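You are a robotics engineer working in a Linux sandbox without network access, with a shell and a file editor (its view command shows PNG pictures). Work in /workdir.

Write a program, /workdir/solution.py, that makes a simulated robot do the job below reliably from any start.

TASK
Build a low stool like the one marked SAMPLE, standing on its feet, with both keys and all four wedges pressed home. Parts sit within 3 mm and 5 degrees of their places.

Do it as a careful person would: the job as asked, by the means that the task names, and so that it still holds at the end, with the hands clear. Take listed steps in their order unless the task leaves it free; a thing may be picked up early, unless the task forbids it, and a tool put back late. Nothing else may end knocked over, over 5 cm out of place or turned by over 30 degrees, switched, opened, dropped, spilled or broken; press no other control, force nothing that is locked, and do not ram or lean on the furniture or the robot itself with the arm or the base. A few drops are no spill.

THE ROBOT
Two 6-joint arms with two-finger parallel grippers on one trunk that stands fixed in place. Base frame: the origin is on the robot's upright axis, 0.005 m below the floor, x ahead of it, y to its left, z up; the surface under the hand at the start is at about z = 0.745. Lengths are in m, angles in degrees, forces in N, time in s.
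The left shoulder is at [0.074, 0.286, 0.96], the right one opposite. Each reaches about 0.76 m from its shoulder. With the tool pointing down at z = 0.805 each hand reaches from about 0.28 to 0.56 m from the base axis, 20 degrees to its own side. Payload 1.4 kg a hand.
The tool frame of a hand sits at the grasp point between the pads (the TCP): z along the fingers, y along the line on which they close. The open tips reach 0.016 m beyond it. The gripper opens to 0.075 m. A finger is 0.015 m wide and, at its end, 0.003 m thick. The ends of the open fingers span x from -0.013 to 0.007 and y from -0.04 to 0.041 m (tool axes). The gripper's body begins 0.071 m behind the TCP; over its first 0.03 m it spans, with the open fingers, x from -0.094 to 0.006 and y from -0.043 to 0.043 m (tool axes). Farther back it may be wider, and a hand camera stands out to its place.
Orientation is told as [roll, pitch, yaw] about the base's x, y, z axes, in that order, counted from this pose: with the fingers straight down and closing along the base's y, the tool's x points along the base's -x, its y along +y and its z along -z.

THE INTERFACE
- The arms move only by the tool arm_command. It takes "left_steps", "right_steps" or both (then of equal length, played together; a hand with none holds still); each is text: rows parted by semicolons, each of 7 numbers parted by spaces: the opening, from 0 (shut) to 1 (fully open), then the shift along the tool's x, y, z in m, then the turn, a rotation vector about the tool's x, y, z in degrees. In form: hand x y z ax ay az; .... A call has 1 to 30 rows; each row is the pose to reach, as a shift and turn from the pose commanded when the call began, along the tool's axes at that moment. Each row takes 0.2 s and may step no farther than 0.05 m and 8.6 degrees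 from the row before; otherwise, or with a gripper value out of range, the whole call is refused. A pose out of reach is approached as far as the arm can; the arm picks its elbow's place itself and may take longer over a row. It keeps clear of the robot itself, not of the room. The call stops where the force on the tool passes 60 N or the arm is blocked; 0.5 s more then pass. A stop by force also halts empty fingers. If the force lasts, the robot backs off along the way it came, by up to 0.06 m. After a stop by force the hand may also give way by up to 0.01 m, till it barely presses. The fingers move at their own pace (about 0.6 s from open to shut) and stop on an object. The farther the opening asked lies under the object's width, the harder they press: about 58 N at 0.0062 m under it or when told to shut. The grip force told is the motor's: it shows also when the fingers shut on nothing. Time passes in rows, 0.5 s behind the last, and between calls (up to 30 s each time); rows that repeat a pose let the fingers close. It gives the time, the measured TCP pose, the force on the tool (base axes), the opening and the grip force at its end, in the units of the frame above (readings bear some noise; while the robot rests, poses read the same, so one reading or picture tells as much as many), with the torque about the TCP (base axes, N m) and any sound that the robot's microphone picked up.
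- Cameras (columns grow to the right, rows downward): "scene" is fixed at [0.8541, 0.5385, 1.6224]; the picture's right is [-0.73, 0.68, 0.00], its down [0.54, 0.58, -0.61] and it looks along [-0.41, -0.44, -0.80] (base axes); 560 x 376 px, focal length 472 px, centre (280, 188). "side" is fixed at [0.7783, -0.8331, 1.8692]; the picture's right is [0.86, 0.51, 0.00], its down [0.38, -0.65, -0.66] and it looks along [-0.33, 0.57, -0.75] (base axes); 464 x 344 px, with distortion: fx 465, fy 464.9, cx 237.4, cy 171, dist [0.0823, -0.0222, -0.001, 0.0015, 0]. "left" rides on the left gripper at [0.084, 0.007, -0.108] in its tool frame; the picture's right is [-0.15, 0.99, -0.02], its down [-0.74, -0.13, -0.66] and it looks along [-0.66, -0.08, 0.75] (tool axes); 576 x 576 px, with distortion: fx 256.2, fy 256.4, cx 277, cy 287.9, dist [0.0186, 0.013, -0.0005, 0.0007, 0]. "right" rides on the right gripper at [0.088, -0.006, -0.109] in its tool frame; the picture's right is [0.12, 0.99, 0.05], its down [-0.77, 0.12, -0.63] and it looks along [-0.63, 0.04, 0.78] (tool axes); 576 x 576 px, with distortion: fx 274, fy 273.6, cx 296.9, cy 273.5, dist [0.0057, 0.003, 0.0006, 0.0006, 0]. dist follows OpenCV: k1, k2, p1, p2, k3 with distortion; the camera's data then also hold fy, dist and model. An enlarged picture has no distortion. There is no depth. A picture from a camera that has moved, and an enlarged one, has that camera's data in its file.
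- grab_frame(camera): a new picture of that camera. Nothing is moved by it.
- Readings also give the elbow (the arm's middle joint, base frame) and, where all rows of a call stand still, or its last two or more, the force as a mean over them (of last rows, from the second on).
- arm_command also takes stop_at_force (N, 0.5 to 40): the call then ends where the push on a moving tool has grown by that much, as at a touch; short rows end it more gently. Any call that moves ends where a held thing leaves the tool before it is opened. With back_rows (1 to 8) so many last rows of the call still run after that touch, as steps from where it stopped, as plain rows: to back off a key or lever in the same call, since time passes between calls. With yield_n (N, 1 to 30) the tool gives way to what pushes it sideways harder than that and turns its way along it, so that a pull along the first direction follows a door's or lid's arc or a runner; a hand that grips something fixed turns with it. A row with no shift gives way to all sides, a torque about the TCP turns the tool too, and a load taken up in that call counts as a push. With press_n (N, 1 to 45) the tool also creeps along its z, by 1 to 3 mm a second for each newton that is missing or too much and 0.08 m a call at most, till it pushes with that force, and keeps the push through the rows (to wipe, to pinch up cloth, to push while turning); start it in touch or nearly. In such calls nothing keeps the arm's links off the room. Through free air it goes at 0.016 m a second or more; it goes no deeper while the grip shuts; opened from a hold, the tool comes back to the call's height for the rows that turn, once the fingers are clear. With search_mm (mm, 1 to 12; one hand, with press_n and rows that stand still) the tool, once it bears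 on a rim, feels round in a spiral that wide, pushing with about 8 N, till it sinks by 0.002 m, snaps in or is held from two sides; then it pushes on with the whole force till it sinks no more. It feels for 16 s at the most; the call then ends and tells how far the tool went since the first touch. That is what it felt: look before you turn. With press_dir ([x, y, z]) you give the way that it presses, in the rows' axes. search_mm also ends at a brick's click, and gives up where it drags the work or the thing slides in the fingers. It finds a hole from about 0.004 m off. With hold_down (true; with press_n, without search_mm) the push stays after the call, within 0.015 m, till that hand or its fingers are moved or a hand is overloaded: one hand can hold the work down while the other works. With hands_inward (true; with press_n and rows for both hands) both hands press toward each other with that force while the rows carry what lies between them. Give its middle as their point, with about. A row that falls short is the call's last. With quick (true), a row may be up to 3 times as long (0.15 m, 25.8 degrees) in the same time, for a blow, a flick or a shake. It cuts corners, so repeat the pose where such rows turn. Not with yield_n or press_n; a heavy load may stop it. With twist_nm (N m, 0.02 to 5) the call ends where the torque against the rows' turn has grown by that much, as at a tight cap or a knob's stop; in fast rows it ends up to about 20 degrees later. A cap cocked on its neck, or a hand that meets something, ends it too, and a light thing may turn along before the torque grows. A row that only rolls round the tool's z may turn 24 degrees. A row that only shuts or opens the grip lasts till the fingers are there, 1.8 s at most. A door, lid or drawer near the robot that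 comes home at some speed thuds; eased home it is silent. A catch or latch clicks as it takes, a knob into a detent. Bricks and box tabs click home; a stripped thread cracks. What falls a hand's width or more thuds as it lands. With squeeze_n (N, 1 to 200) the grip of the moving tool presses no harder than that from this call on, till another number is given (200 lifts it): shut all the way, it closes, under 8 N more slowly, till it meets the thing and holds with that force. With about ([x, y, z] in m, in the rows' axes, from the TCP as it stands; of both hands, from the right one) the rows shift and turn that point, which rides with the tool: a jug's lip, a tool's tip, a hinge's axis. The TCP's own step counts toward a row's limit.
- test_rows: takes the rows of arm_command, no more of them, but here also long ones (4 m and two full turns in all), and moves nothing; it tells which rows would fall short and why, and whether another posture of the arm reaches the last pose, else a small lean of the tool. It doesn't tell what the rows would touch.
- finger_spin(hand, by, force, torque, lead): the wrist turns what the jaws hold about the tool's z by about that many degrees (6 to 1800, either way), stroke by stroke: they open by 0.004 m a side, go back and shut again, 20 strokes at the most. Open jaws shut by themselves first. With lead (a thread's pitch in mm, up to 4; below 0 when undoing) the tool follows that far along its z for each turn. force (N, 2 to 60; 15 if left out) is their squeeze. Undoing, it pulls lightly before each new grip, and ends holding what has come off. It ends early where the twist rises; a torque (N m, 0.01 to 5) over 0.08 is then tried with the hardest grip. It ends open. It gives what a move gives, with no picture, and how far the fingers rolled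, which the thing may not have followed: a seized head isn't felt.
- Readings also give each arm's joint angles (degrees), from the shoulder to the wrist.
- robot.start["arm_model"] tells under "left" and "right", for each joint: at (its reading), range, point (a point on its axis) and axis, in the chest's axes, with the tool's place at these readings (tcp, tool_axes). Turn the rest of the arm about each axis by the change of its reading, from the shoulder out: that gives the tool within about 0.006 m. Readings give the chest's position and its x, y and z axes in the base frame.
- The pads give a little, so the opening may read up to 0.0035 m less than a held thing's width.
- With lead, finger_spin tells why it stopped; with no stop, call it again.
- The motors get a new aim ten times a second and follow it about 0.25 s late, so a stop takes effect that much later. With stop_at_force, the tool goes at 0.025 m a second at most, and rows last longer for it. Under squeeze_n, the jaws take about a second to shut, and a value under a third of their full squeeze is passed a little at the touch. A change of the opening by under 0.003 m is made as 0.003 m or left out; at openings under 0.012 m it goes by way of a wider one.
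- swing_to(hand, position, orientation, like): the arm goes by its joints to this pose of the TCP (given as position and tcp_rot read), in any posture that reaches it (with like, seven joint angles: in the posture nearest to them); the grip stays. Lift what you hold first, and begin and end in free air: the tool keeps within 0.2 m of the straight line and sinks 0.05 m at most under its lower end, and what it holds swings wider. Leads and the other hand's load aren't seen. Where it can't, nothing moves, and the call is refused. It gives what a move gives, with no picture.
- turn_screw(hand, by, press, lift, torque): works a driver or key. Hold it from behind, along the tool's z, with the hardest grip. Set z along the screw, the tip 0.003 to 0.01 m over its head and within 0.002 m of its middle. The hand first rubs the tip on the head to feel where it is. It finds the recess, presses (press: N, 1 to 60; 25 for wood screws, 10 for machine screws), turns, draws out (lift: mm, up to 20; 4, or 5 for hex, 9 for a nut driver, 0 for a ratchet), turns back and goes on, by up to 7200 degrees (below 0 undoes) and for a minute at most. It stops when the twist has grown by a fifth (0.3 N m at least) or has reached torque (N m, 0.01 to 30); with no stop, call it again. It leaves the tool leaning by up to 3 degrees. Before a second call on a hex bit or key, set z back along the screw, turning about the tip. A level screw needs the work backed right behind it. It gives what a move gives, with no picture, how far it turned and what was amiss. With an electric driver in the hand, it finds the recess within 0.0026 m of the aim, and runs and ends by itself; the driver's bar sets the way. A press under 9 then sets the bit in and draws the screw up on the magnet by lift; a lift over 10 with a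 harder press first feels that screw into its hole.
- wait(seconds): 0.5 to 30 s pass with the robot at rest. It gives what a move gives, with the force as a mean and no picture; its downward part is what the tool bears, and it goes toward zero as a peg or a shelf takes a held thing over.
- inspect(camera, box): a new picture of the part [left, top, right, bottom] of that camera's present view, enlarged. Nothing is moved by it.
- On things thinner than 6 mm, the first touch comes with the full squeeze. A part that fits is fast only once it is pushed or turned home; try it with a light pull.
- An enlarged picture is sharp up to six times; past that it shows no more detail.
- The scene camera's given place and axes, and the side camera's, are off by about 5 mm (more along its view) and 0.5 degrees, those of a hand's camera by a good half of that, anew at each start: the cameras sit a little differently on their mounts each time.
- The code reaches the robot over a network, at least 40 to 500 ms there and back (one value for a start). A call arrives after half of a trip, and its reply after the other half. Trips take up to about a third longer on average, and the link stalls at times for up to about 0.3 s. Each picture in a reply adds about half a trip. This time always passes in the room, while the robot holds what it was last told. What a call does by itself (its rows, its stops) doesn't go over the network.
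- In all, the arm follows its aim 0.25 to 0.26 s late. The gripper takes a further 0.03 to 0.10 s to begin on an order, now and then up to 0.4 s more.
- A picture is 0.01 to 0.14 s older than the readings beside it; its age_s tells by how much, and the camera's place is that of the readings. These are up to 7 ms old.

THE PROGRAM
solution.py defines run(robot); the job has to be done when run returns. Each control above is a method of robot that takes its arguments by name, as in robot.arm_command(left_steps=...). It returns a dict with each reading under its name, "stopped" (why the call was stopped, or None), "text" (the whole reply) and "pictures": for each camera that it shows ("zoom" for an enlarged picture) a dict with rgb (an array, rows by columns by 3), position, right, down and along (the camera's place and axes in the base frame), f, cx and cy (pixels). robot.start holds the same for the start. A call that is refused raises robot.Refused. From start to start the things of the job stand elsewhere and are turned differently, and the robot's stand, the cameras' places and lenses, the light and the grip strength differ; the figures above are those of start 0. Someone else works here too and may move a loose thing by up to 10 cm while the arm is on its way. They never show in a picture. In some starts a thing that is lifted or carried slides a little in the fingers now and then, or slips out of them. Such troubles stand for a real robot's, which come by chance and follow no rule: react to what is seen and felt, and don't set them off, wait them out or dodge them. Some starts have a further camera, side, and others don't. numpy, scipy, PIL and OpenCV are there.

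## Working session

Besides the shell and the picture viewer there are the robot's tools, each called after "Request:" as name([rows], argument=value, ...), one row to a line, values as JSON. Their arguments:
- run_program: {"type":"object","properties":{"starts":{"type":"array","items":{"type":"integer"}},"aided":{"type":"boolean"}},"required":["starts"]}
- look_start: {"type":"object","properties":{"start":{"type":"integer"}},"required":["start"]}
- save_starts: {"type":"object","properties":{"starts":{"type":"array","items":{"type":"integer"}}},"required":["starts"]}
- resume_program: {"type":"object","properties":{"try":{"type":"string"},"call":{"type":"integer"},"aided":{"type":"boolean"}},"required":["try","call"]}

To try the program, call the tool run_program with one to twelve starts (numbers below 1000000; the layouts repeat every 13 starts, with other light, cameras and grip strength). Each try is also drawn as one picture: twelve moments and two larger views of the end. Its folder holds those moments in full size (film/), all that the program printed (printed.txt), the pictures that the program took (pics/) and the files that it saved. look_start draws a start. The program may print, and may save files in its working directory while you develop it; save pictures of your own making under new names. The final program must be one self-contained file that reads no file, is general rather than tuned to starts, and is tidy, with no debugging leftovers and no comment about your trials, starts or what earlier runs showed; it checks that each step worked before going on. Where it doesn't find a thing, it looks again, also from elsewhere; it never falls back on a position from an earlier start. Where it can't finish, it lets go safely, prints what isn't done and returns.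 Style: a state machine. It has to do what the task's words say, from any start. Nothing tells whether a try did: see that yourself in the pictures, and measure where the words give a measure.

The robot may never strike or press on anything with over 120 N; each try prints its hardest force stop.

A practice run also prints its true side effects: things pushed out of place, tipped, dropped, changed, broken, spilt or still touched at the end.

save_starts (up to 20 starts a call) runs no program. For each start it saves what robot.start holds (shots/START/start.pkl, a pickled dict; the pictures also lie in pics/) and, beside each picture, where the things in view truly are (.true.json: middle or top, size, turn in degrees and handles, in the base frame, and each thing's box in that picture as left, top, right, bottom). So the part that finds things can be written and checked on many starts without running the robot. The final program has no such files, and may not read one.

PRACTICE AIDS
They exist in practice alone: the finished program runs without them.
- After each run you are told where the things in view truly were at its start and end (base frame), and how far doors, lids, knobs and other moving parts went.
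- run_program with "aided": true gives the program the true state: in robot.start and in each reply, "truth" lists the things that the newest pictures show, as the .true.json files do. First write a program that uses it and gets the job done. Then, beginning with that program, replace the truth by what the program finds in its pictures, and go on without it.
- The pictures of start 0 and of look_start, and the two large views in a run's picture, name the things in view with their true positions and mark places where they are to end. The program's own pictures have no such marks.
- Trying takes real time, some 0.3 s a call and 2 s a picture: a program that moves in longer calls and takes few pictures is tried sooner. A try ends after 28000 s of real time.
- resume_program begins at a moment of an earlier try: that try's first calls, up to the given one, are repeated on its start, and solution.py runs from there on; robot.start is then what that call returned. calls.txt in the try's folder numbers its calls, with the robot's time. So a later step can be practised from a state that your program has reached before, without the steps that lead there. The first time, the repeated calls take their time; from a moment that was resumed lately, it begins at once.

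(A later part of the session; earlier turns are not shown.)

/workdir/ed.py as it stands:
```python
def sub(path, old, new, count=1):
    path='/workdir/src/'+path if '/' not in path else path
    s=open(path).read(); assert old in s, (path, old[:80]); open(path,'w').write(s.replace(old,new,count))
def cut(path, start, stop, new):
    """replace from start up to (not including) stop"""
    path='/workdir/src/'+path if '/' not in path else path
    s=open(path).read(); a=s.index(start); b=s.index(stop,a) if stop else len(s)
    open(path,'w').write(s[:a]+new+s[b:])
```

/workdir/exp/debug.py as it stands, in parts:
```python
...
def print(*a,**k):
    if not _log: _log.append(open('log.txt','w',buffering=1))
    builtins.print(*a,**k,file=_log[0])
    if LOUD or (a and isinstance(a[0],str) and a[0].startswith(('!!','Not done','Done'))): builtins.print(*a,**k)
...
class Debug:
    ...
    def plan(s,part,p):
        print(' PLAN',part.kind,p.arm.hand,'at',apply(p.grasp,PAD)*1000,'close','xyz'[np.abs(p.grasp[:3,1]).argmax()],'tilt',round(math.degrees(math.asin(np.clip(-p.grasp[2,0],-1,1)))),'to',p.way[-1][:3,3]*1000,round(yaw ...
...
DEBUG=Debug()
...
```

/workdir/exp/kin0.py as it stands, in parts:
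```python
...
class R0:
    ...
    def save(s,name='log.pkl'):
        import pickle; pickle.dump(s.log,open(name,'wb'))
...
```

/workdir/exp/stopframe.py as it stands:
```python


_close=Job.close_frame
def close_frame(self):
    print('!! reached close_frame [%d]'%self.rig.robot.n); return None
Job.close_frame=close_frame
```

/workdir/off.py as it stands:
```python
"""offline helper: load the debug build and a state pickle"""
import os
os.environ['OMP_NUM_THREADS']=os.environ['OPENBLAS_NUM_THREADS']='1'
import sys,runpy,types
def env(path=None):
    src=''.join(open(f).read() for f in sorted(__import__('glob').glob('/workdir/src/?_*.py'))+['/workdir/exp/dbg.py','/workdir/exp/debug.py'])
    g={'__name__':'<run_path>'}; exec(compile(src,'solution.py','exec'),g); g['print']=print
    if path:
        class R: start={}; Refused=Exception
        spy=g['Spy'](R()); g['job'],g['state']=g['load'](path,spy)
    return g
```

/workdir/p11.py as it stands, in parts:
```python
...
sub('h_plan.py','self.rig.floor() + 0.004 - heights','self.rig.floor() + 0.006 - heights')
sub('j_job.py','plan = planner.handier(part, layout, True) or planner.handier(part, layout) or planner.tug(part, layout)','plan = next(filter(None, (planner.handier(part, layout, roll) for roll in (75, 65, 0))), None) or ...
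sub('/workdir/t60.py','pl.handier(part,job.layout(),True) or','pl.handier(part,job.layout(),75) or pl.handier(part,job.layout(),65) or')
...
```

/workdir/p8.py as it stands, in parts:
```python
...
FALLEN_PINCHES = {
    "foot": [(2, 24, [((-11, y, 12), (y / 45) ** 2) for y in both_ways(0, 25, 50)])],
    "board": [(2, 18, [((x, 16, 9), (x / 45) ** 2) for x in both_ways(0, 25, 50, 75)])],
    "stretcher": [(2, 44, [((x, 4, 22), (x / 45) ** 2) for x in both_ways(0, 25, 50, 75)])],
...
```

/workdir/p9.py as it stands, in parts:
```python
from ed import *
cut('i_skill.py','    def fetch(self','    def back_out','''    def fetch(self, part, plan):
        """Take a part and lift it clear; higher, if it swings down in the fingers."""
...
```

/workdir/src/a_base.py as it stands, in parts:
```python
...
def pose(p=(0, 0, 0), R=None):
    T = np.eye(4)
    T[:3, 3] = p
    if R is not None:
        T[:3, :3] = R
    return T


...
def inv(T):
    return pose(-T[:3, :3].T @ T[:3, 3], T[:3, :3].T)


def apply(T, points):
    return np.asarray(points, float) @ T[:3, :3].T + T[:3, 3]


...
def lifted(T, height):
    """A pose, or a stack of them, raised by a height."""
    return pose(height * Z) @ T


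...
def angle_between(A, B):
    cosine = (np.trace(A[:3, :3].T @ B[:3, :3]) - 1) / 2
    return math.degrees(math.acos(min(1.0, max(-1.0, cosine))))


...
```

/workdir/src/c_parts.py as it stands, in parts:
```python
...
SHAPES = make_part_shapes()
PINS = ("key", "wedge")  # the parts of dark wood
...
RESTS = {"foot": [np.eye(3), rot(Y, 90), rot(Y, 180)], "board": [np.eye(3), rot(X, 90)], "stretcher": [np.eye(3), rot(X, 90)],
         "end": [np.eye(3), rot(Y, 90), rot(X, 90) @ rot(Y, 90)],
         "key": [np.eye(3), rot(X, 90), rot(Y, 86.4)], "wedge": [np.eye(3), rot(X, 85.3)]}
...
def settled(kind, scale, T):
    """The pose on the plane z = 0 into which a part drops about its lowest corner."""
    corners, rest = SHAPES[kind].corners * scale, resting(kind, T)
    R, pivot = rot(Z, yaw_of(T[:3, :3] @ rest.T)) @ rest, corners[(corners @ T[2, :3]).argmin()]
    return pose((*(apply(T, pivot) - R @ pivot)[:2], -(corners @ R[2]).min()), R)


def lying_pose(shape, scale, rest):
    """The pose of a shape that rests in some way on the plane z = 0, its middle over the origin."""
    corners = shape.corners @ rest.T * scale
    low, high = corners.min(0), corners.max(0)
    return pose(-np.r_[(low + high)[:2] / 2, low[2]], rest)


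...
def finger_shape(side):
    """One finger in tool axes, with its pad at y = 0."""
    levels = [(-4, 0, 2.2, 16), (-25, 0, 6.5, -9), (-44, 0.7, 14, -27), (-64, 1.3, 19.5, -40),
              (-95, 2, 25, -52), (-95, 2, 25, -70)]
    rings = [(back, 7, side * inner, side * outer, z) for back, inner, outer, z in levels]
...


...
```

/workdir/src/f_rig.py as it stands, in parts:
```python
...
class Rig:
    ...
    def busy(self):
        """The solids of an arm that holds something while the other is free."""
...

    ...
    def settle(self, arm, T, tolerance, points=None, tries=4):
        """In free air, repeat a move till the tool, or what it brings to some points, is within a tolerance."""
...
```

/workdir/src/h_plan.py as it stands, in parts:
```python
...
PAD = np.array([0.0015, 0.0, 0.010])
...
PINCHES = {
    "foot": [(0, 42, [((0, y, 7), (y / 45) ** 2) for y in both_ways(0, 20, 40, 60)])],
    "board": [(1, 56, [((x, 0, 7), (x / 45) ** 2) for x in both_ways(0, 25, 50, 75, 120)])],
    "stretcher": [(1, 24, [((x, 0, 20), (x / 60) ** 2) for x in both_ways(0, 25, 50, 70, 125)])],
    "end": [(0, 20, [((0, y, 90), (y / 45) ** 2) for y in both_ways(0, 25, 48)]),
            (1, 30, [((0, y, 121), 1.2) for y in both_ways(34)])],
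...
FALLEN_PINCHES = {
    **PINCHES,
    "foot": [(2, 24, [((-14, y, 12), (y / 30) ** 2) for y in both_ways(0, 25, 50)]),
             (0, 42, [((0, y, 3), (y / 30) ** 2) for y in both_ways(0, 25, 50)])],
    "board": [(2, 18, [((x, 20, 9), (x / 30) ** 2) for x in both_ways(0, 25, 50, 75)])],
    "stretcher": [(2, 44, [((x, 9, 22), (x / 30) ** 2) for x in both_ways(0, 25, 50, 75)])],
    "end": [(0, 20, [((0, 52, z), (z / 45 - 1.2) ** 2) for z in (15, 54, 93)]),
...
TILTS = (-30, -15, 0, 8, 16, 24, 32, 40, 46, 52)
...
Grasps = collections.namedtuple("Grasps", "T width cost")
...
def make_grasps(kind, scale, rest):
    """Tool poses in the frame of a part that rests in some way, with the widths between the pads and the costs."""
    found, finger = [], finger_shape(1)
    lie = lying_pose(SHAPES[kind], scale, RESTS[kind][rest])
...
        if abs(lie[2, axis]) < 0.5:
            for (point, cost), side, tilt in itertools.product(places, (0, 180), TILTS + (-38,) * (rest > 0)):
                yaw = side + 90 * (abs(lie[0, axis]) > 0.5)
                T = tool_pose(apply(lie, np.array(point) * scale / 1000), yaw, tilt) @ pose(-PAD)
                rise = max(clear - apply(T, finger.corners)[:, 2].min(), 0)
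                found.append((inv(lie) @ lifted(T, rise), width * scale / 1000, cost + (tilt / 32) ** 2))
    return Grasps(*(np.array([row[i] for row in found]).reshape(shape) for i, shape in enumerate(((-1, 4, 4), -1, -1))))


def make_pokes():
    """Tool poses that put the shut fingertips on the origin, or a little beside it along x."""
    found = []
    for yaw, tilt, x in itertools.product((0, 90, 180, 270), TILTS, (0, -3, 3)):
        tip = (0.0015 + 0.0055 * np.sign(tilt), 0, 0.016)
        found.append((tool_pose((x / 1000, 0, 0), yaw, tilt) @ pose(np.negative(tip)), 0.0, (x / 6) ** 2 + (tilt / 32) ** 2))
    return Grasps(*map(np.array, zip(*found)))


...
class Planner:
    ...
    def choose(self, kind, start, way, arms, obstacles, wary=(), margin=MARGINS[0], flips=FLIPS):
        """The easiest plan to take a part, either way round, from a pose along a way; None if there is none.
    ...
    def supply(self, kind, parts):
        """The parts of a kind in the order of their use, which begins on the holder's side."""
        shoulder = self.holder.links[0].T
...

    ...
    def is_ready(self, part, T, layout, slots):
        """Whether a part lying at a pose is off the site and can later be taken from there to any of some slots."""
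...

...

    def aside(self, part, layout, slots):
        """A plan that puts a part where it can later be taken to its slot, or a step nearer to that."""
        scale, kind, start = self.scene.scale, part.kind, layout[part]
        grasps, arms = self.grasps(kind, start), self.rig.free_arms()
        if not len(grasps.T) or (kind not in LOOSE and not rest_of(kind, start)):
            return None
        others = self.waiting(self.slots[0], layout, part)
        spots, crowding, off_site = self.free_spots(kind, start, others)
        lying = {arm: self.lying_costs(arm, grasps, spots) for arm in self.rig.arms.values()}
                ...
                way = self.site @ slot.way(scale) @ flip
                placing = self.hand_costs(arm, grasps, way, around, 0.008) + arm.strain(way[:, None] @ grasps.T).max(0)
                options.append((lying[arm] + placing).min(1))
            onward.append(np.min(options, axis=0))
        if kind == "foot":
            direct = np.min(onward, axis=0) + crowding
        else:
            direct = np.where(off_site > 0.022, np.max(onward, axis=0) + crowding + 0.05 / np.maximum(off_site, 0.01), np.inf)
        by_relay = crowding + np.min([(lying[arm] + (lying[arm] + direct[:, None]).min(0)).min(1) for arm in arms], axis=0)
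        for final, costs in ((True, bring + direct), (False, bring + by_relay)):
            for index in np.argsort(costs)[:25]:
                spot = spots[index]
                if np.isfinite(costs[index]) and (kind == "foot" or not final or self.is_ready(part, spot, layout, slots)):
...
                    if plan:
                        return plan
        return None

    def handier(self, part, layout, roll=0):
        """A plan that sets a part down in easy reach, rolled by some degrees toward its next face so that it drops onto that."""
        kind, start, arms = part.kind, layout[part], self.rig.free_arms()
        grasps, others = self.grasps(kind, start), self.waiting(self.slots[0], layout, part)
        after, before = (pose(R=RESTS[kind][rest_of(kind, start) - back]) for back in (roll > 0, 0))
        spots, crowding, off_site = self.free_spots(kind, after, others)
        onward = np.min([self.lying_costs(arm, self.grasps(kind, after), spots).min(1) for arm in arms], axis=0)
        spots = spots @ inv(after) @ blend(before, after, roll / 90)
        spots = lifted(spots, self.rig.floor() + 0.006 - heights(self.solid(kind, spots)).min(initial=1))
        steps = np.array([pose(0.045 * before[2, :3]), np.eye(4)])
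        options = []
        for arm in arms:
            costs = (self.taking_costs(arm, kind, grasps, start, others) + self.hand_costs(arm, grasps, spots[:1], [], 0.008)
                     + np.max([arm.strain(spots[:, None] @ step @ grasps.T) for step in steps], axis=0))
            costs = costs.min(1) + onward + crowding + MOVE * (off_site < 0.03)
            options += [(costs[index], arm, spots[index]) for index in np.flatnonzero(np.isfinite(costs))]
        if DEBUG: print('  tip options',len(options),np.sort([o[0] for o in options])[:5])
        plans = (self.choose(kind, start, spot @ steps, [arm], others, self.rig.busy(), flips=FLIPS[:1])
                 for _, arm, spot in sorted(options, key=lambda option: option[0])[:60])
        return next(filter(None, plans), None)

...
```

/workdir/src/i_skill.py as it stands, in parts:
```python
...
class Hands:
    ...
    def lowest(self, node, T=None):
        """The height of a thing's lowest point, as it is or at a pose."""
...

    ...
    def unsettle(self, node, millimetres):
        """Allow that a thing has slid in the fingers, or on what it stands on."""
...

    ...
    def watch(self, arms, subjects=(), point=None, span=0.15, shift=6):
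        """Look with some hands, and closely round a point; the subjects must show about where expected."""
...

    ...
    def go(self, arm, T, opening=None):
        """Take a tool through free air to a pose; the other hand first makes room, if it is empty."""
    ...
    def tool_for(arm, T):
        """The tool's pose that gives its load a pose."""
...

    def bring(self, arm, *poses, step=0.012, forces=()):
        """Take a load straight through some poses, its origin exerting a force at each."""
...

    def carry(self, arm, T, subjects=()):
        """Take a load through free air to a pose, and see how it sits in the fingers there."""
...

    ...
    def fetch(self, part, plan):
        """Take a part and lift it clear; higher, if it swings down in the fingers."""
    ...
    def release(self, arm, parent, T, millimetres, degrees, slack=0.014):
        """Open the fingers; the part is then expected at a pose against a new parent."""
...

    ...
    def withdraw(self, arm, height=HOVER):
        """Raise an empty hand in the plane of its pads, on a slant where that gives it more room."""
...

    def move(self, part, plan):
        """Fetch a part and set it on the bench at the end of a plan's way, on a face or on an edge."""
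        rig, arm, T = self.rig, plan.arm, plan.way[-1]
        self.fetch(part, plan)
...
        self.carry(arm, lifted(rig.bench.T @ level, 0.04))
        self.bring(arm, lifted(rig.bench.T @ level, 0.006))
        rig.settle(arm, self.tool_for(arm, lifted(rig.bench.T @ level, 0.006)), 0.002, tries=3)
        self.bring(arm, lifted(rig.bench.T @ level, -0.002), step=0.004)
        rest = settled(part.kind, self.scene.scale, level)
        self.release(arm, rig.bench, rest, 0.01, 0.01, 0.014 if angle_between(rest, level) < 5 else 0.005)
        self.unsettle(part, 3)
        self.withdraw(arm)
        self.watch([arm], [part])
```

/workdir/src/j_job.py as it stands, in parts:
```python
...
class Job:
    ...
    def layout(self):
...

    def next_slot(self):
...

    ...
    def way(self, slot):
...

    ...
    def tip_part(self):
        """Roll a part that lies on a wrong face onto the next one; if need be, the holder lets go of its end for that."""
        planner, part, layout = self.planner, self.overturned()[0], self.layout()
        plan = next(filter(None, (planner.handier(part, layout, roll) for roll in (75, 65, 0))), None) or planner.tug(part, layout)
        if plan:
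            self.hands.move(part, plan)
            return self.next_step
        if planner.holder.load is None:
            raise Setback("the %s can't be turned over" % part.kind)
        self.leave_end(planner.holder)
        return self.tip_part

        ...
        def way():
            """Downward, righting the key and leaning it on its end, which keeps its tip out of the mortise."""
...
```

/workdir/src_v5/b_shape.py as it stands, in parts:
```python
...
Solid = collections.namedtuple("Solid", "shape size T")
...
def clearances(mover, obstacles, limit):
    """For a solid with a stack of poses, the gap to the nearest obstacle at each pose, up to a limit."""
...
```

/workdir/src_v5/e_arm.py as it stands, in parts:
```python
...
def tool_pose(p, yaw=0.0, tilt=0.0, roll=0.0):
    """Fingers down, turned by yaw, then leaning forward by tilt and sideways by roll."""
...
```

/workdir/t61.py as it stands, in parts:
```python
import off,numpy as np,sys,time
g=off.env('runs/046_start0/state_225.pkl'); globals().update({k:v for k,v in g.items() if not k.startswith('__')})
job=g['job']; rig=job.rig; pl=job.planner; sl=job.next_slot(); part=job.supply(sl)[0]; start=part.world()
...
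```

```bash
cd /workdir && grep -A9 "STATE tip_part" runs/052_start37/log.txt | grep -v "^Setback\|^--\|^!!" | cut -c1-130 | head -42; sed -n 6,13p runs/052_start37/readings.txt | cut -c1-200; grep -A6 "^201 " runs/052_start37/readings.txt;  grep -m1 -A40 "STATE shift_part" runs/053_start0/log.txt | cut -c1-160 | grep -v "cs     low"
```

```text
STATE tip_part call 160 real 11 cpu 5 scale 0.966 floor 746.1
  tip options 0 []
  tip options 305 [2.  2.4 2.4 2.5 2.5]
 PLAN stretcher right at [ 0.   8.7 21.3] close z tilt 0 to [ 558.3 -204.4  757. ] 77
  look 51 [162] R stretcher 1.00/97 e[-0.1  3.2  0.6] z0.0 t90  r:chi4/2.2mm   low: key:0.16/17 wedge:0.23/14
  look 52 [164] R stretcher 0.99/109 e[-0.1  3.2  0.6] z0.0 t90  r:chi2/1.1mm   low: key:0.26/15
  look 53 [168] R stretcher 1.00/99 e[0.2 3.7 1.2] z43.0 t89  r:chi1/1.1mm   low: key:0.23/16 wedge:0.15/13
   MOVED stretcher in right tool 0.36->0.99/92 [ 0.4 -5.8  0. ] [ 0.  -0.   0.7] shoved
  look 54 [170] R stretcher 0.99/89 e[0.3 2.6 1. ] z27.0 t154  r:chi3/1.2mm   low: 
  look 55 [176] R stretcher 0.02/108 e[-27.8  10.8  10.5] z0.0 t90  r:chi4/0.8mm   low: 
STATE tip_part call 192 real 81 cpu 12 scale 0.966 floor 746.2
  tip options 0 []
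  tip options 267 [2.9 3.  3.3 3.4 3.4]
 PLAN stretcher right at [-72.5   8.7  21.3] close z tilt 0 to [ 558.3 -204.4  757.2] 77
  look 60 [194] R stretcher 0.96/74 e[0.2 2.7 0.9] z0.0 t90  r:chi0/0.6mm   low: key:0.54/13 wedge:0.26/10 wedge:0.21/8
  look 61 [196] R stretcher 0.95/75 e[0.2 2.7 0.9] z0.0 t90  r:chi1/0.6mm   low: key:0.50/17 wedge:0.17/10 wedge:0.16/9
  look 62 [200] R stretcher 0.91/61 e[-0.4  2.7  1.1] z41.0 t89  r:chi2/1.2mm   low: key:0.52/12 wedge:0.16/10 wedge:0.32/8
  look 63 [203] R stretcher 0.92/58 e[-0.5  2.3  1.1] z36.0 t26  r:chi4/1.5mm   low: end rack:0.40/6
  look 64 [208] R stretcher 0.21/86 e[-24.8   8.8  10.6] z0.0 t90  r:chi2/0.3mm   low: 
STATE tip_part call 224 real 160 cpu 19 scale 0.966 floor 746.3
  tip options 0 []
  tip options 286 [2.9 3.1 3.3 3.3 3.4]
 PLAN stretcher right at [ 0.   8.7 21.3] close z tilt 0 to [ 558.3 -204.4  757.2] 77
  look 69 [226] R stretcher 1.00/108 e[-0.4  2.2  0.9] z0.0 t90  r:chi1/0.7mm   low: wedge:0.09/11 wedge:0.34/9
  look 70 [228] R stretcher 1.00/113 e[-0.4  2.2  0.9] z0.0 t90  r:chi1/0.2mm   low: key:0.30/19 wedge:0.00/11 wedge:0.13/10 wedge
  look 71 [232] R stretcher 1.00/85 e[-0.6  2.6  1.3] z39.0 t91  r:chi2/1.2mm   low: wedge:0.00/10 wedge:0.20/8
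  look 72 [234] R stretcher 1.00/80 e[-0.3  2.3  1.6] z33.0 t26  r:chi1/0.7mm   low: 
   MOVED stretcher in bench 0.21->0.30/114 [0. 0. 0.] [0. 0. 0.] shoved
  look 73 [239] R stretcher 0.30/114 e[-27.8   7.8  10.4] z0.0 t90  r:chi4/0.9mm   low: 
STATE tip_part call 256 real 227 cpu 25 scale 0.966 floor 746.1
  tip options 0 []
  tip options 280 [2.9 3.1 3.3 3.5 3.5]
 PLAN stretcher right at [ 0.   8.7 21.3] close z tilt 0 to [ 558.3 -204.4  757. ] 77
  look 78 [258] R stretcher 1.00/107 e[-0.7  2.7  0.7] z0.0 t90  r:chi0/0.5mm   low: wedge:0.10/10 wedge:0.36/9
  look 79 [260] R stretcher 1.00/113 e[-0.7  2.7  0.7] z0.0 t90  r:chi1/0.6mm   low: key:0.41/19 wedge:0.00/10 wedge:0.13/10 wedge
  look 80 [264] R stretcher 1.00/84 e[-0.2  2.5  1.6] z41.0 t91  r:chi4/1.6mm   low: wedge:0.16/11 wedge:0.30/9
  look 81 [266] R stretcher 1.00/78 e[-0.6  2.3  0.7] z32.0 t25  r:chi1/0.8mm   low: 
   MOVED stretcher in bench 0.13->0.32/112 [0. 0. 0.] [0. 0. 0.] shoved
  look 82 [271] R stretcher 0.32/116 e[-24.8   6.8  10.4] z0.0 t90  r:chi2/0.5mm   low: 
STATE tip_part call 288 real 295 cpu 32 scale 0.967 floor 746.0
  tip options 0 []
  tip options 276 [2.8 3.  3.2 3.3 3.3]
167 arm_command rows [('r', 6)] r p[ 397.6 -618.9  821.1] F[ 0.4 -0.5 -3.4] w41.8 g56
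169 arm_command rows [('r', 28)] r p[ 547.7 -205.9  812.6] F[0.9 0.4 0. ] w41.7 g54
171 arm_command rows [('r', 4)] r p[ 547.1 -205.9  787.1] F[-1.5 -0.8  1.6] w41.7 g54
172 arm_command rows [('r', 3)] r p[ 547.2 -206.3  789.5] F[0.8 0.2 1.2] w41.7 g54
173 arm_command rows [('r', 5)] r p[ 549.5 -205.5  783.5] F[-1.7 -0.7  2.8] w41.7 g54
174 arm_command rows [('r', 4)] r p[ 551.1 -206.1  787.5] F[0.4 0.1 0.8] w47.6 g0
175 arm_command rows [('r', 6)] r p[ 515.5 -193.5  811.1] F[ 0.9  0.1 -3.3] w47.6 g0
177 arm_command rows [('l', 6)] l p[392.  -23.1 870.6] F[-3.5  3.9  2.1] w18.9 g56
201 arm_command rows [('r', 30)] r p[ 608.7 -269.3  918.9] F[-0.3  0.   0.1] w41.8 g56
202 arm_command rows [('r', 12)] r p[ 537.2 -270.6  816. ] F[-0.1  0.3  0.9] w41.8 g56
204 arm_command rows [('r', 5)] r p[ 535.9 -274.7  784.4] F[-2.4 -0.7  1.6] w41.8 g56
205 arm_command rows [('r', 4)] r p[ 538.3 -272.   778.6] F[-2.  -0.9  2.3] w41.8 g56
206 arm_command rows [('r', 4)] r p[ 539.1 -273.   781.9] F[-0.7 -0.4  1.6] w47.9 g0
207 arm_command rows [('r', 7)] r p[ 505.5 -245.3  803.4] F[ 1.9  0.3 -3.6] w47.9 g0
209 arm_command rows [('l', 6)] l p[391.9 -23.8 870.9] F[-3.8  4.3  2. ] w18.9 g56
STATE shift_part call 214 real 176 cpu 31 scale 0.989 floor 746.9
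 PLAN end right at [ -3.  -37.3  48.5] close y tilt 74 to [ 580.9 -152.   756.8] -87
  look 64 [216] R end 0.94/174 e[-0.2  0.   1.8] z0.0 t90  r:chi1/1.4mm   low: 
  look 65 [218] R end 0.91/176 e[-0.   0.1  1.9] z0.0 t90  r:chi3/1.4mm   low: 
  look 66 [225] R end 0.90/170 e[0.1 0.  1.9] z38.0 t91  r:chi3/1.9mm   low: 
  look 67 [227] R end 0.98/180 e[-0.3  0.7  2. ] z38.0 t90  r:chi1/1.0mm   low: 
  look 68 [233] R end 0.96/209 e[-0.7 -0.   1.8] z0.0 t90  r:chi1/0.5mm   low: 
STATE next_step call 233 real 211 cpu 35 scale 0.989 floor 746.9
STATE fetch_part call 235 real 213 cpu 35 scale 0.989 floor 746.9
 PLAN end right at [  2.   33.6 119.7] close y tilt -50 to [ 367.4 -184.7  770.7] -90
  look 70 [238] R end 0.97/145 e[-0.6  0.1  1.8] z0.0 t90  r:chi3/1.2mm   low: 
  look 71 [240] R end 0.87/109 e[-0.5  0.2  1.9] z0.0 t90  r:chi1/0.6mm   low: 
Setback in fetch_part: the right hand bears on something
!! [242] the right hand bears on something ['fetch_part', 'fetch', 'take'] ['end']
STATE recover call 242 real 225 cpu 36 scale 0.989 floor 747.0
  look 72 [247] Lcs end 0.90/192 e[0.2 0.9 2.3] z9.0 t2  l:chi2/0.8mm   low: 
STATE next_step call 250 real 237 cpu 37 scale 0.989 floor 747.0
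STATE level_stretcher call 252 real 238 cpu 38 scale 0.989 floor 747.0
  look 74 [257] LLRc stretcher 0.95/428 e[0.5 1.3 1.7] z58.0 t0  l:chi0/0.3mm r:chi2/1.1mm   low: 
   tip miss [ 0.4 -1.   1.1]
STATE next_step call 257 real 242 cpu 39 scale 0.988 floor 747.0
STATE fetch_part call 259 real 244 cpu 39 scale 0.988 floor 747.0
 PLAN end right at [  2.1  33.6 119.5] close y tilt -50 to [ 367.6 -184.7  770.8] -90
  look 76 [261] R end 0.96/142 e[-0.5  0.3  1.9] z0.0 t90  r:chi2/1.1mm   low: 
  look 77 [263] R end 0.86/110 e[-0.5  0.4  2. ] z0.0 t90  r:chi6/0.8mm   low: 
  look 78 [267] R end 0.89/100 e[0.1 1.2 2.2] z37.0 t90  r:chi3/1.2mm   low: 
STATE next_step call 267 real 255 cpu 40 scale 0.988 floor 747.1
STATE set_end call 269 real 257 cpu 41 scale 0.988 floor 747.1
  look 80 [272] R end 0.89/92 e[-0.3  1.5  2. ] z38.0 t1 | foot 0.84/13 e[-0.5  1.4  2. ] z0.0 t0  r:chi2/1.1mm   low: 
  look 81 [276] RLc end 0.90/194 e[0.4 1.2 2.6] z25.0 t1 | foot 0.94/176 e[-0.6  1.4  2. ] z0.0 t0  l:chi1/0.3mm r:chi2/0.2mm   low: 
  look 82 [281] R end 0.89/89 e[-0.4  0.8  2.5] z8.0 t0 | foot 0.69/11 e[-0.1  1.5  2. ] z0.0 t0  r:chi1/0.7mm   low: 
  look 83 [285] R end 0.84/60 e[0.2 1.5 2.3] z6.0 t0  r:chi1/0.2mm   low: 
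STATE next_step call 285 real 288 cpu 44 scale 0.988 floor 747.2
STATE thread_second_end call 287 real 289 cpu 45 scale 0.988 floor 747.2
 PLAN end right at [ 0.   0.  88.9] close x tilt 8 to [ 365.  -160.2  770.9] -90
  look 85 [289] R end 0.90/87 e[0.2 1.3 2.3] z6.0 t0  r:chi1/0.4mm   low: 
```

```bash
cd /workdir && cat > p12.py <<'EOF'
from ed import *
cut('i_skill.py','    def move(self',None,'''    def move(self, part, plan):
        """Fetch a part and set it on the bench at the end of a plan's way; on an edge, it is pressed down till it is let go."""
        rig, arm, T = self.rig, plan.arm, plan.way[-1]
        self.fetch(part, plan)
        level = lifted(T, -self.lowest(part, T))
        rest = settled(part.kind, self.scene.scale, level)
        force, slack = (4, 0.008) if angle_between(rest, level) > 5 else (0, 0.014)
        self.carry(arm, lifted(rig.bench.T @ level, 0.04))
        self.bring(arm, lifted(rig.bench.T @ level, 0.006))
        rig.settle(arm, self.tool_for(arm, lifted(rig.bench.T @ level, 0.006)), 0.002, tries=3)
        self.bring(arm, lifted(rig.bench.T @ level, -0.002), step=0.004, forces=[-force * Z])
        self.release(arm, rig.bench, rest, 0.01, 0.01, slack)
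        self.unsettle(part, 3 + force)
        self.withdraw(arm)
        self.watch([arm], [part])
''')
sub('j_job.py','(75, 65, 0)','(71, 66, 0)')
EOF
python3 p12.py; ./mkd.sh "runs/047_start37/state_153.pkl runs/046_start3/state_168.pkl runs/046_start6/state_090.pkl runs/046_start8/state_214.pkl runs/046_start0/state_109.pkl" exp/stopframe.py
```

```text
(no output)
```

Request:
resume_program(try="047_start37", call=153, aided=true)

```text
start 37: the program ran to its end; ended at 374 s after 80 calls; force stops 0; side effects: none; picture: runs/054_start37/film.png
truly, at the start (base frame, m): stool stretcher middle [0.477, -0.211, 0.766], turned 86.0 degrees; stool end middle [0.511, -0.432, 0.82], turned -99.0 degrees; stool foot middle [0.599, -0.16, 0.757], turned -30.0 degrees; seat board middle [0.527, 0.081, 0.754], turned -23.0 degrees; tusk key middle [0.377, -0.44, 0.78], turned -99.0 degrees; stool end middle [0.499, -0.508, 0.82], turned -99.0 degrees; stool foot middle [0.63, 0.293, 0.757], turned -147.0 degrees; seat board middle [0.537, 0.191, 0.754], turned -14.0 degrees; tusk key middle [0.368, -0.498, 0.78], turned -99.0 degrees; tenon wedge middle [0.331, -0.387, 0.77], turned -99.0 degrees; tenon wedge middle [0.324, -0.433, 0.77], turned -99.0 degrees; tenon wedge middle [0.317, -0.479, 0.77], turned -99.0 degrees; tenon wedge middle [0.31, -0.525, 0.77], turned -99.0 degrees
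truly, at the end (base frame, m): stool stretcher middle [0.787, -0.469, 0.757], turned 92.0 degrees; stool end middle [0.421, -0.022, 0.822], turned -101.0 degrees; stool foot middle [0.42, -0.022, 0.757], turned -101.0 degrees; seat board middle [0.527, 0.081, 0.754], turned -23.0 degrees; tusk key middle [0.377, -0.44, 0.78], turned -99.0 degrees; stool end middle [0.499, -0.508, 0.82], turned -99.0 degrees; stool foot middle [0.38, -0.259, 0.757], turned -100.0 degrees; seat board middle [0.537, 0.191, 0.754], turned -14.0 degrees; tusk key middle [0.368, -0.498, 0.78], turned -99.0 degrees; tenon wedge middle [0.331, -0.387, 0.77], turned -99.0 degrees; tenon wedge middle [0.324, -0.433, 0.77], turned -99.0 degrees; tenon wedge middle [0.317, -0.479, 0.77], turned -99.0 degrees; tenon wedge middle [0.31, -0.525, 0.77], turned -99.0 degrees
!! found stretcher moved 28 turned 93 up [  -0. -100.   -0.] low -0 [158]
!! [169] stopped in row 23 (right hand): the held thing left the tool; the commanded pose is now th ['tip_part', 'move', 'carry'] ['end', 'stretcher']
!! lost stretcher [177]
!! found stretcher moved 172 turned 115 up [   0. -100.   -0.] low -0 [185]
!! [191] the stretcher can't be turned over ['tip_part'] []
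!! [198] the stretcher can't be turned over ['tip_part'] []
!! [204] the stretcher can't be turned over ['tip_part'] []
!! [210] the stretcher can't be turned over ['tip_part'] []
!! [216] the stretcher can't be turned over ['tip_part'] []
!! [222] the stretcher can't be turned over ['tip_part'] []
!! [228] the stretcher can't be turned over ['tip_part'] []
Not done; not built in: stretcher, end, key, key, board, board, wedge, wedge, wedge, wedge; not in its place: foot, end.
```

Request:
resume_program(try="046_start3", call=168, aided=true)

```text
start 3: the program ran to its end; ended at 433 s after 137 calls; force stops 0; side effects: st end0 is still touched; st end1 is still touched; picture: runs/055_start3/film.png
truly, at the start (base frame, m): stool stretcher middle [0.446, 0.048, 0.755], turned -151.0 degrees; stool end middle [0.485, -0.203, 0.808], turned -94.0 degrees; stool foot middle [0.546, 0.198, 0.745], turned -137.0 degrees; seat board middle [0.441, 0.336, 0.743], turned -4.0 degrees; tusk key middle [0.352, -0.223, 0.768], turned -94.0 degrees; stool end middle [0.48, -0.279, 0.808], turned -94.0 degrees; stool foot middle [0.512, 0.515, 0.745], turned 66.0 degrees; seat board middle [0.441, 0.434, 0.743], turned 174.0 degrees; tusk key middle [0.349, -0.281, 0.768], turned -94.0 degrees; tenon wedge middle [0.303, -0.175, 0.759], turned -94.0 degrees; tenon wedge middle [0.3, -0.221, 0.759], turned -94.0 degrees; tenon wedge middle [0.297, -0.267, 0.759], turned -94.0 degrees; tenon wedge middle [0.294, -0.312, 0.759], turned -94.0 degrees
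truly, at the end (base frame, m): stool stretcher middle [0.352, 0.062, 0.812], turned 90.0 degrees; stool end middle [0.352, 0.153, 0.814], turned -90.0 degrees; stool foot middle [0.353, -0.065, 0.745], turned -90.0 degrees; seat board middle [0.441, 0.336, 0.743], turned -4.0 degrees; tusk key middle [0.353, -0.224, 0.768], turned -94.0 degrees; stool end middle [0.353, -0.065, 0.813], turned -90.0 degrees; stool foot middle [0.352, 0.151, 0.745], turned 90.0 degrees; seat board middle [0.441, 0.434, 0.743], turned 174.0 degrees; tusk key middle [0.349, -0.281, 0.768], turned -93.0 degrees; tenon wedge middle [0.303, -0.175, 0.759], turned -94.0 degrees; tenon wedge middle [0.3, -0.221, 0.759], turned -94.0 degrees; tenon wedge middle [0.297, -0.267, 0.759], turned -94.0 degrees; tenon wedge middle [0.294, -0.312, 0.759], turned -94.0 degrees; sample stool middle [0.774, 0.16, 0.817], turned -111.0 degrees
!! found stretcher moved 108 turned 97 up [  -0. -100.   -0.] low -0 [173]
!! reached close_frame [305]
```

Request:
resume_program(try="046_start8", call=214, aided=true)

```text
start 8: the program ran to its end; ended at 567 s after 135 calls; force stops 0; side effects: none; picture: runs/056_start8/film.png
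truly, at the start (base frame, m): stool stretcher middle [0.503, 0.099, 0.756], turned 1.0 degrees; stool end middle [0.613, -0.252, 0.808], turned -86.0 degrees; stool foot middle [0.543, -0.023, 0.747], turned -147.0 degrees; seat board middle [0.621, 0.526, 0.744], turned -153.0 degrees; tusk key middle [0.484, -0.29, 0.769], turned -86.0 degrees; stool end middle [0.618, -0.327, 0.808], turned -86.0 degrees; stool foot middle [0.437, 0.168, 0.747], turned 99.0 degrees; seat board middle [0.496, 0.314, 0.744], turned -145.0 degrees; tusk key middle [0.487, -0.346, 0.769], turned -86.0 degrees; tenon wedge middle [0.429, -0.25, 0.76], turned -86.0 degrees; tenon wedge middle [0.432, -0.295, 0.76], turned -86.0 degrees; tenon wedge middle [0.435, -0.339, 0.76], turned -86.0 degrees; tenon wedge middle [0.439, -0.384, 0.76], turned -86.0 degrees
truly, at the end (base frame, m): stool stretcher middle [0.446, 0.009, 0.795], turned 90.0 degrees; stool end middle [0.446, 0.104, 0.815], turned -91.0 degrees; stool foot middle [0.446, 0.114, 0.748], turned -91.0 degrees; seat board middle [0.621, 0.526, 0.744], turned -153.0 degrees; tusk key middle [0.484, -0.29, 0.769], turned -86.0 degrees; stool end middle [0.604, -0.104, 0.745], turned -136.0 degrees; stool foot middle [0.441, -0.117, 0.747], turned 90.0 degrees; seat board middle [0.496, 0.314, 0.744], turned -145.0 degrees; tusk key middle [0.487, -0.346, 0.769], turned -86.0 degrees; tenon wedge middle [0.429, -0.25, 0.76], turned -86.0 degrees; tenon wedge middle [0.432, -0.295, 0.76], turned -86.0 degrees; tenon wedge middle [0.435, -0.339, 0.76], turned -86.0 degrees; tenon wedge middle [0.439, -0.384, 0.76], turned -86.0 degrees
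!! found end moved 119 turned 95 up [  -0. -100.   -0.] low -0 [219]
!! [237] the end isn't where it should be ['tip_part', 'move', 'watch'] ['end']
!! lost end [246]
!! found end moved 36 turned 21 up [-100.    0.    0.] low -0 [253]
!! [263] no end can be brought to its place ['shift_part'] ['end']
!! [282] no end can be brought to its place ['shift_part'] ['end']
!! [300] no end can be brought to its place ['shift_part'] ['end']
!! [317] no end can be brought to its place ['shift_part'] ['end']
!! [335] no end can be brought to its place ['shift_part'] ['end']
Not done; not built in: end, key, key, board, board, wedge, wedge, wedge, wedge; not in its place: foot, end, stretcher.
```

```bash
cd /workdir && grep -B1 -A1 "^169 " runs/054_start37/readings.txt; grep -A9 "STATE tip_part" runs/055_start3/log.txt runs/056_start8/log.txt -h | cut -c1-150; ls runs/056_start8/*.pkl | head -8 | tr '\n' ' '; sed -i "s#runs/046_start0/state_225.pkl#runs/056_start8/state_263.pkl#" t61.py; python3 t61.py | awk '$0 !~ /hand inf/' | cut -c1-120
```

```text
167 arm_command rows [('r', 6)] r p[ 399.1 -617.8  820.7] F[ 0.8 -1.2 -3.1] w41.8 g56
169 arm_command rows [('r', 30)] r p[ 643.5 -391.4 1008.3] F[0.9 0.  0.9] w0.0 g39
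170 arm_command rows [('l', 6)] l p[392.6 -23.4 871.8] F[-3.5  4.  -1.7] w18.9 g56
STATE tip_part call 175 real 161 cpu 6 scale 0.954 floor 736.0
  tip options 169 [3.9 4.1 4.3 4.3 4.3]
 PLAN stretcher right at [47.7  8.6 21. ] close z tilt 0 to [ 582.7 -100.9  745.7] 138
  look 56 [177] R stretcher 1.00/117 e[-1.2  1.4  2.4] z0.0 t90  r:chi2/1.1mm   low: 
  look 57 [179] R stretcher 1.00/132 e[-1.2  1.4  2.4] z0.0 t90  r:chi1/0.4mm   low: key:0.42/15
  look 58 [183] R stretcher 1.00/115 e[-0.6  1.2  1.4] z42.0 t89  r:chi1/0.3mm   low: 
  look 59 [185] R stretcher 1.00/96 e[0.1 0.8 2. ] z29.0 t159  r:chi0/0.6mm   low: 
  look 60 [191] R stretcher 0.98/135 e[-0.5  1.3  2. ] z0.0 t180  r:chi0/0.2mm   low: 
STATE next_step call 191 real 193 cpu 8 scale 0.954 floor 736.0
  look 61 [193] cs     low: 
--
STATE tip_part call 221 real 240 cpu 8 scale 0.936 floor 735.8
  tip options 80 [7.9 8.  8.  8.1 8.1]
 PLAN end right at [ 0.  48.7 14. ] close x tilt 38 to [ 616.8 -175.7  769.9] 107
  look 68 [223] R end 0.90/105 e[-0.3 -0.   0.7] z0.0 t90  r:chi2/1.5mm   low: 
  look 69 [225] R end 0.90/143 e[-0.2 -0.   0.7] z0.0 t90  r:chi1/0.5mm   low: 
  look 70 [229] R end 0.87/123 e[-0.9  0.3  0.4] z33.0 t91  r:chi2/1.0mm   low: 
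  look 71 [231] R end 0.89/119 e[-0.7 -0.1  0.6] z31.0 t90  r:chi1/0.6mm   low: 
   >> [236] right hand out of reach, approached as far as the arm can: row 6 (row 6: joint 4 at its end (1 is at the shoulder); short by 0.009 m and 1
  look 72 [237] R end 0.08/142 e[  9.5 -13.1 -21. ] z0.0 t90  r:chi2/1.2mm   low: board:0.23/17 board:0.43/16
Setback in tip_part: the end isn't where it should be
runs/056_start8/state_214.pkl runs/056_start8/state_219.pkl runs/056_start8/state_237.pkl runs/056_start8/state_246.pkl runs/056_start8/state_248.pkl runs/056_start8/state_253.pkl runs/056_start8/state_261.pkl runs/056_start8/state_263.pkl 2 [ -2.8 -35.3  45.9] pick tilt 0 place 90 hand 0.0 take inf [  inf -99.    inf -21.6]
3 [ -2.8 -35.3  45.9] pick tilt 8 place 98 hand 0.1 take inf [   inf  -99.     inf -105.2]
4 [ -2.8 -35.3  45.9] pick tilt 16 place 106 hand 0.2 take inf [   inf  -99.     inf -105.5]
18 [ -2.8 -35.3  45.9] pick tilt 40 place 50 hand 1.6 take inf [ inf -99.  inf  18.]
19 [ -2.8 -35.3  45.9] pick tilt 46 place 44 hand 2.1 take inf [  inf -99.    inf  18.1]
29 [ -2.8 -35.3  55.2] pick tilt 40 place 130 hand 1.6 take 3.6 [  inf -99.    inf -74.5]
30 [ -2.8 -35.3  55.2] pick tilt 46 place 136 hand 2.1 take inf [  inf -99.    inf -72.8]
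35 [ -2.8 -35.3  55.2] pick tilt -0 place 90 hand 0.0 take inf [  inf -99.    inf -69.2]
36 [ -2.8 -35.3  55.2] pick tilt 8 place 82 hand 0.1 take inf [ inf -99.  inf -14.]
37 [ -2.8 -35.3  55.2] pick tilt 16 place 74 hand 0.2 take inf [ inf -99.  inf  -6.]
46 [-2.8 35.3 45.9] pick tilt 0 place 90 hand 0.0 take inf [  inf -99.    inf -21.6]
47 [-2.8 35.3 45.9] pick tilt 8 place 98 hand 0.1 take inf [  inf -99.    inf -88.5]
48 [-2.8 35.3 45.9] pick tilt 16 place 106 hand 0.2 take inf [  inf -99.    inf -88.5]
62 [-2.8 35.3 45.9] pick tilt 40 place 50 hand 1.6 take inf [  inf -99.    inf  17.4]
63 [-2.8 35.3 45.9] pick tilt 46 place 44 hand 2.1 take inf [  inf -99.    inf  16.3]
73 [-2.8 35.3 55.2] pick tilt 40 place 130 hand 1.6 take 1.8 [  inf -99.    inf -92.4]
74 [-2.8 35.3 55.2] pick tilt 46 place 136 hand 2.1 take 2.3 [  inf -99.    inf -91.2]
79 [-2.8 35.3 55.2] pick tilt -0 place 90 hand 0.0 take inf [  inf -99.    inf -69.2]
80 [-2.8 35.3 55.2] pick tilt 8 place 82 hand 0.1 take inf [ inf -99.  inf -14.]
81 [-2.8 35.3 55.2] pick tilt 16 place 74 hand 0.2 take inf [ inf -99.  inf  -6.]
101 [-0.4  0.  -7.5] pick tilt -0 place 90 hand 1.2 take inf [  inf -99.    inf -69.2]
110 [ -2.4 -31.8 113.3] pick tilt -30 place 60 hand 2.1 take inf [  2.1 -99.    2.1   8.6]
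111 [ -1.7 -31.8 113.3] pick tilt -15 place 75 hand 1.4 take inf [  inf -99.    1.4  -6.8]
112 [ -0.4 -31.8 113.3] pick tilt 0 place 90 hand 1.2 take inf [  inf -99.    1.2 -21.4]
113 [ -1.1 -31.8 113.3] pick tilt 8 place 98 hand 1.3 take inf [  inf -99.    1.3 -76.8]
114 [ -1.7 -31.8 113.3] pick tilt 16 place 106 hand 1.4 take inf [   inf  -99.     inf -107.9]
120 [ -5.  -31.8 113.3] pick tilt -38 place 52 hand 2.6 take inf [  2.6 -31.8   2.6  16.8]
128 [ -2.6 -31.8 113.3] pick tilt 40 place 50 hand 2.8 take inf [  inf -99.    2.8  18. ]
129 [ -2.6 -31.8 113.3] pick tilt 46 place 44 hand 3.3 take inf [  inf -99.    3.3  18. ]
130 [ -2.5 -31.8 113.3] pick tilt 52 place 38 hand 3.8 take inf [  3.8 -99.    3.8  16.9]
132 [ -2.4  31.8 113.3] pick tilt -30 place 60 hand 2.1 take inf [  inf -99.    2.1   8.8]
133 [ -1.7  31.8 113.3] pick tilt -15 place 75 hand 1.4 take inf [  inf -99.    1.4  -6.7]
134 [ -0.4  31.8 113.3] pick tilt 0 place 90 hand 1.2 take inf [  inf -99.    1.2 -21.4]
135 [ -1.1  31.8 113.3] pick tilt 8 place 98 hand 1.3 take inf [  inf -99.    1.3 -90.9]
136 [ -1.7  31.8 113.3] pick tilt 16 place 106 hand 1.4 take inf [ inf -99.  inf -94.]
142 [ -5.   31.8 113.3] pick tilt -38 place 52 hand 2.6 take inf [  2.6 -99.    2.6  17.1]
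150 [ -2.6  31.8 113.3] pick tilt 40 place 50 hand 2.8 take inf [  inf -99.    2.8  17.5]
151 [ -2.6  31.8 113.3] pick tilt 46 place 44 hand 3.3 take inf [  inf -99.    3.3  16.4]
152 [ -2.5  31.8 113.3] pick tilt 52 place 38 hand 3.8 take inf [  inf -99.    3.8  15.1]
```

```bash
cd /workdir && cat > t62.py <<'EOF'
import off,numpy as np,sys,time
src=open('src/h_plan.py').read()
import re
g=off.env('runs/056_start8/state_263.pkl'); globals().update({k:v for k,v in g.items() if not k.startswith('__')})
job=g['job']; rig=job.rig; pl=job.planner; sl=job.next_slot(); part=job.supply(sl)[0]
def tr(frame,event,arg):
    if frame.f_code.co_name=='aside':
        def loc(f,e,a):
            if e=='return':
                L=f.f_locals
                for k in ('bring','direct','by_relay'): print(k,np.isfinite(L[k]).sum(),'of',len(L[k]))
                print('onward',np.isfinite(L['onward'][0]).sum(),'both',np.isfinite(L['bring']+L['direct']).sum(),np.isfinite(L['bring']+L['by_relay']).sum(),np.isfinite(L['bring']+L['onward'][0]).sum())
                for i in np.flatnonzero(np.isfinite(L['direct']))[:12]: print(L['spots'][i][:3,3]*1000,L['spots'][i][:3,2]*100,L['bring'][i])
            return loc
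        return loc
sys.settrace(tr)
print(pl.aside(part,job.layout(),[sl]))
sys.settrace(None)
p=pl.handier(part,job.layout()); 
if p: DEBUG.plan(part,p)
EOF
python3 t62.py; python3 - <<'EOF'
from PIL import Image
import glob
f=sorted(glob.glob('/workdir/runs/056_start8/film/*'))
print(f[-4:])
Image.open('/workdir/runs/056_start8/film.png').crop((0,600,660,1000)).save('/workdir/m.png')
EOF
```

```text
bring 89 of 706
direct 106 of 706
by_relay 148 of 706
onward 147 both 0 0 0
[678.2 -55.  744.9] [-71.  -70.4   0. ] inf
[730.3 -93.5 744.9] [-98.5  17.2   0. ] inf
[629.3  14.5 744.9] [  -2. -100.    0.] inf
[709.  -41.4 744.9] [-98.9  14.6   0. ] inf
[678.   46.4 744.9] [-98.6 -16.5   0. ] inf
[749.3 -87.5 744.9] [-94.8 -31.7   0. ] inf
[685.8 -73.2 744.9] [-45.  -89.3   0. ] inf
[728.8 -67.5 744.9] [-65.5 -75.5   0. ] inf
[ 678.3 -103.2  744.9] [-94.1  33.9   0. ] inf
[662.3  68.1 744.9] [-40.1 -91.6   0. ] inf
[700.7  67.3 744.9] [-71.1 -70.3   0. ] inf
[686.3 204.  744.9] [-95.7 -29.    0. ] inf
None
  tip options 89 [6.4 6.6 6.6 6.7 6.8]
['/workdir/runs/056_start8/film/08_446s.png', '/workdir/runs/056_start8/film/09_491s.png', '/workdir/runs/056_start8/film/10_538s.png', '/workdir/runs/056_start8/film/11_567s.png']
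```

View /workdir/m.png

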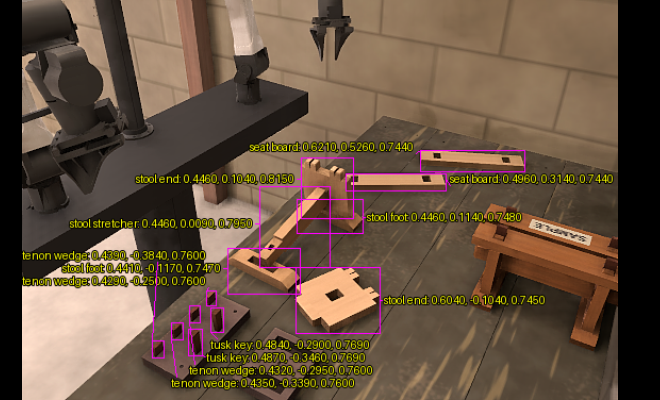

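```bash
cd /workdir && cat > p13.py <<'EOF'
from ed import *
sub('h_plan.py','((x, 9, 22)','((x, 5, 22)')
sub('h_plan.py','((0, y, 3), (y','((0, y, 6), (y')
sub('h_plan.py','((-14, y, 12)','((-11, y, 12)')
sub('h_plan.py','((x, 20, 9)','((x, 16, 9)')
cut('h_plan.py','    found, finger = [], finger_shape(1)','def make_pokes','''    found, fingers = [], {side: finger_shape(side) for side in (1, -1)}
    lie = lying_pose(SHAPES[kind], scale, RESTS[kind][rest])
    clear = 0.0023 if rest and kind in PINS else 0.0038

    def is_free(T, opening):
        return all(clearances(Solid(finger, 1.0, T[None] @ pose(side * opening / 2 * Y)), [Solid(SHAPES[kind], scale, lie)], 0.002) > 0.0015
                   for side, finger in fingers.items())

    for axis, width, places in (FALLEN_PINCHES if rest else PINCHES)[kind]:
        if abs(lie[2, axis]) < 0.5:
            for (point, cost), side, tilt in itertools.product(places, (0, 180), TILTS + (-38,) * (rest > 0)):
                yaw = side + 90 * (abs(lie[0, axis]) > 0.5)
                T = tool_pose(apply(lie, np.array(point) * scale / 1000), yaw, tilt) @ pose(-PAD)
                T = lifted(T, max(clear - apply(T, fingers[1].corners)[:, 2].min(), 0))
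                if not rest or (tilt < 50 and is_free(T, width * scale / 1000 + 0.012)):
                    found.append((inv(lie) @ T, width * scale / 1000, cost + (tilt / 32) ** 2))
    return Grasps(*(np.array([row[i] for row in found]).reshape(shape) for i, shape in enumerate(((-1, 4, 4), -1, -1))))


''')
cut('h_plan.py','        by_relay = crowding','    def handier','''        for hops in range(4):
            costs = bring + direct
            for index in np.argsort(costs)[:25]:
                spot = spots[index]
                if np.isfinite(costs[index]) and (kind == "foot" or hops or self.is_ready(part, spot, layout, slots)):
                    plan = self.choose(kind, start, np.array([lifted(spot, 0.04), spot]), arms, others, self.rig.busy())
                    if plan:
                        return plan
            direct = crowding + np.min([(lying[arm] + (lying[arm] + direct[:, None]).min(0, initial=np.inf)).min(1) for arm in arms], axis=0)
        return None

''')
s=open('src/h_plan.py').read(); a=s.index('    def aside'); b=s.index('    def handier')
open('src/h_plan.py','w').write(s[:a]+s[a:b].replace('direct','later')+s[b:])
EOF
python3 p13.py; sed -i "s/for k in ('bring','direct','by_relay')/for k in ('bring','later')/; /print('onward'/d; /for i in np.flatnonzero/d" t62.py; python3 t62.py | cut -c1-200 | head -20; sed -n '/def aside/,/def handier/p' src/h_plan.py
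```

```text
bring 89 of 706
later 133 of 706
None
  tip options 89 [6.7 6.8 6.9 6.9 7. ]
    def aside(self, part, layout, slots):
        """A plan that puts a part where it can later be taken to its slot, or a step nearer to that."""
        scale, kind, start = self.scene.scale, part.kind, layout[part]
        grasps, arms = self.grasps(kind, start), self.rig.free_arms()
        if not len(grasps.T) or (kind not in LOOSE and not rest_of(kind, start)):
            return None
        others = self.waiting(self.slots[0], layout, part)
        spots, crowding, off_site = self.free_spots(kind, start, others)
        lying = {arm: self.lying_costs(arm, grasps, spots) for arm in self.rig.arms.values()}
        bring = np.min([(lying[arm] + self.taking_costs(arm, kind, grasps, start, others)).min(1) for arm in arms], axis=0)
        onward = []
        for slot in slots:
            around, options = self.built(slot, self.site) + self.holding * (slot in self.slots[3:5]), []
            for arm, flip in itertools.product(self.arms_for(kind), FLIPS):
                way = self.site @ slot.way(scale) @ flip
                placing = self.hand_costs(arm, grasps, way, around, 0.008) + arm.strain(way[:, None] @ grasps.T).max(0)
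                options.append((lying[arm] + placing).min(1))
            onward.append(np.min(options, axis=0))
        if kind == "foot":
            later = np.min(onward, axis=0) + crowding
        else:
            later = np.where(off_site > 0.022, np.max(onward, axis=0) + crowding + 0.05 / np.maximum(off_site, 0.01), np.inf)
        for hops in range(4):
            costs = bring + later
            for index in np.argsort(costs)[:25]:
                spot = spots[index]
                if np.isfinite(costs[index]) and (kind == "foot" or hops or self.is_ready(part, spot, layout, slots)):
                    plan = self.choose(kind, start, np.array([lifted(spot, 0.04), spot]), arms, others, self.rig.busy())
                    if plan:
                        return plan
            later = crowding + np.min([(lying[arm] + (lying[arm] + later[:, None]).min(0, initial=np.inf)).min(1) for arm in arms], axis=0)
        return None

    def handier(self, part, layout, roll=0):
```

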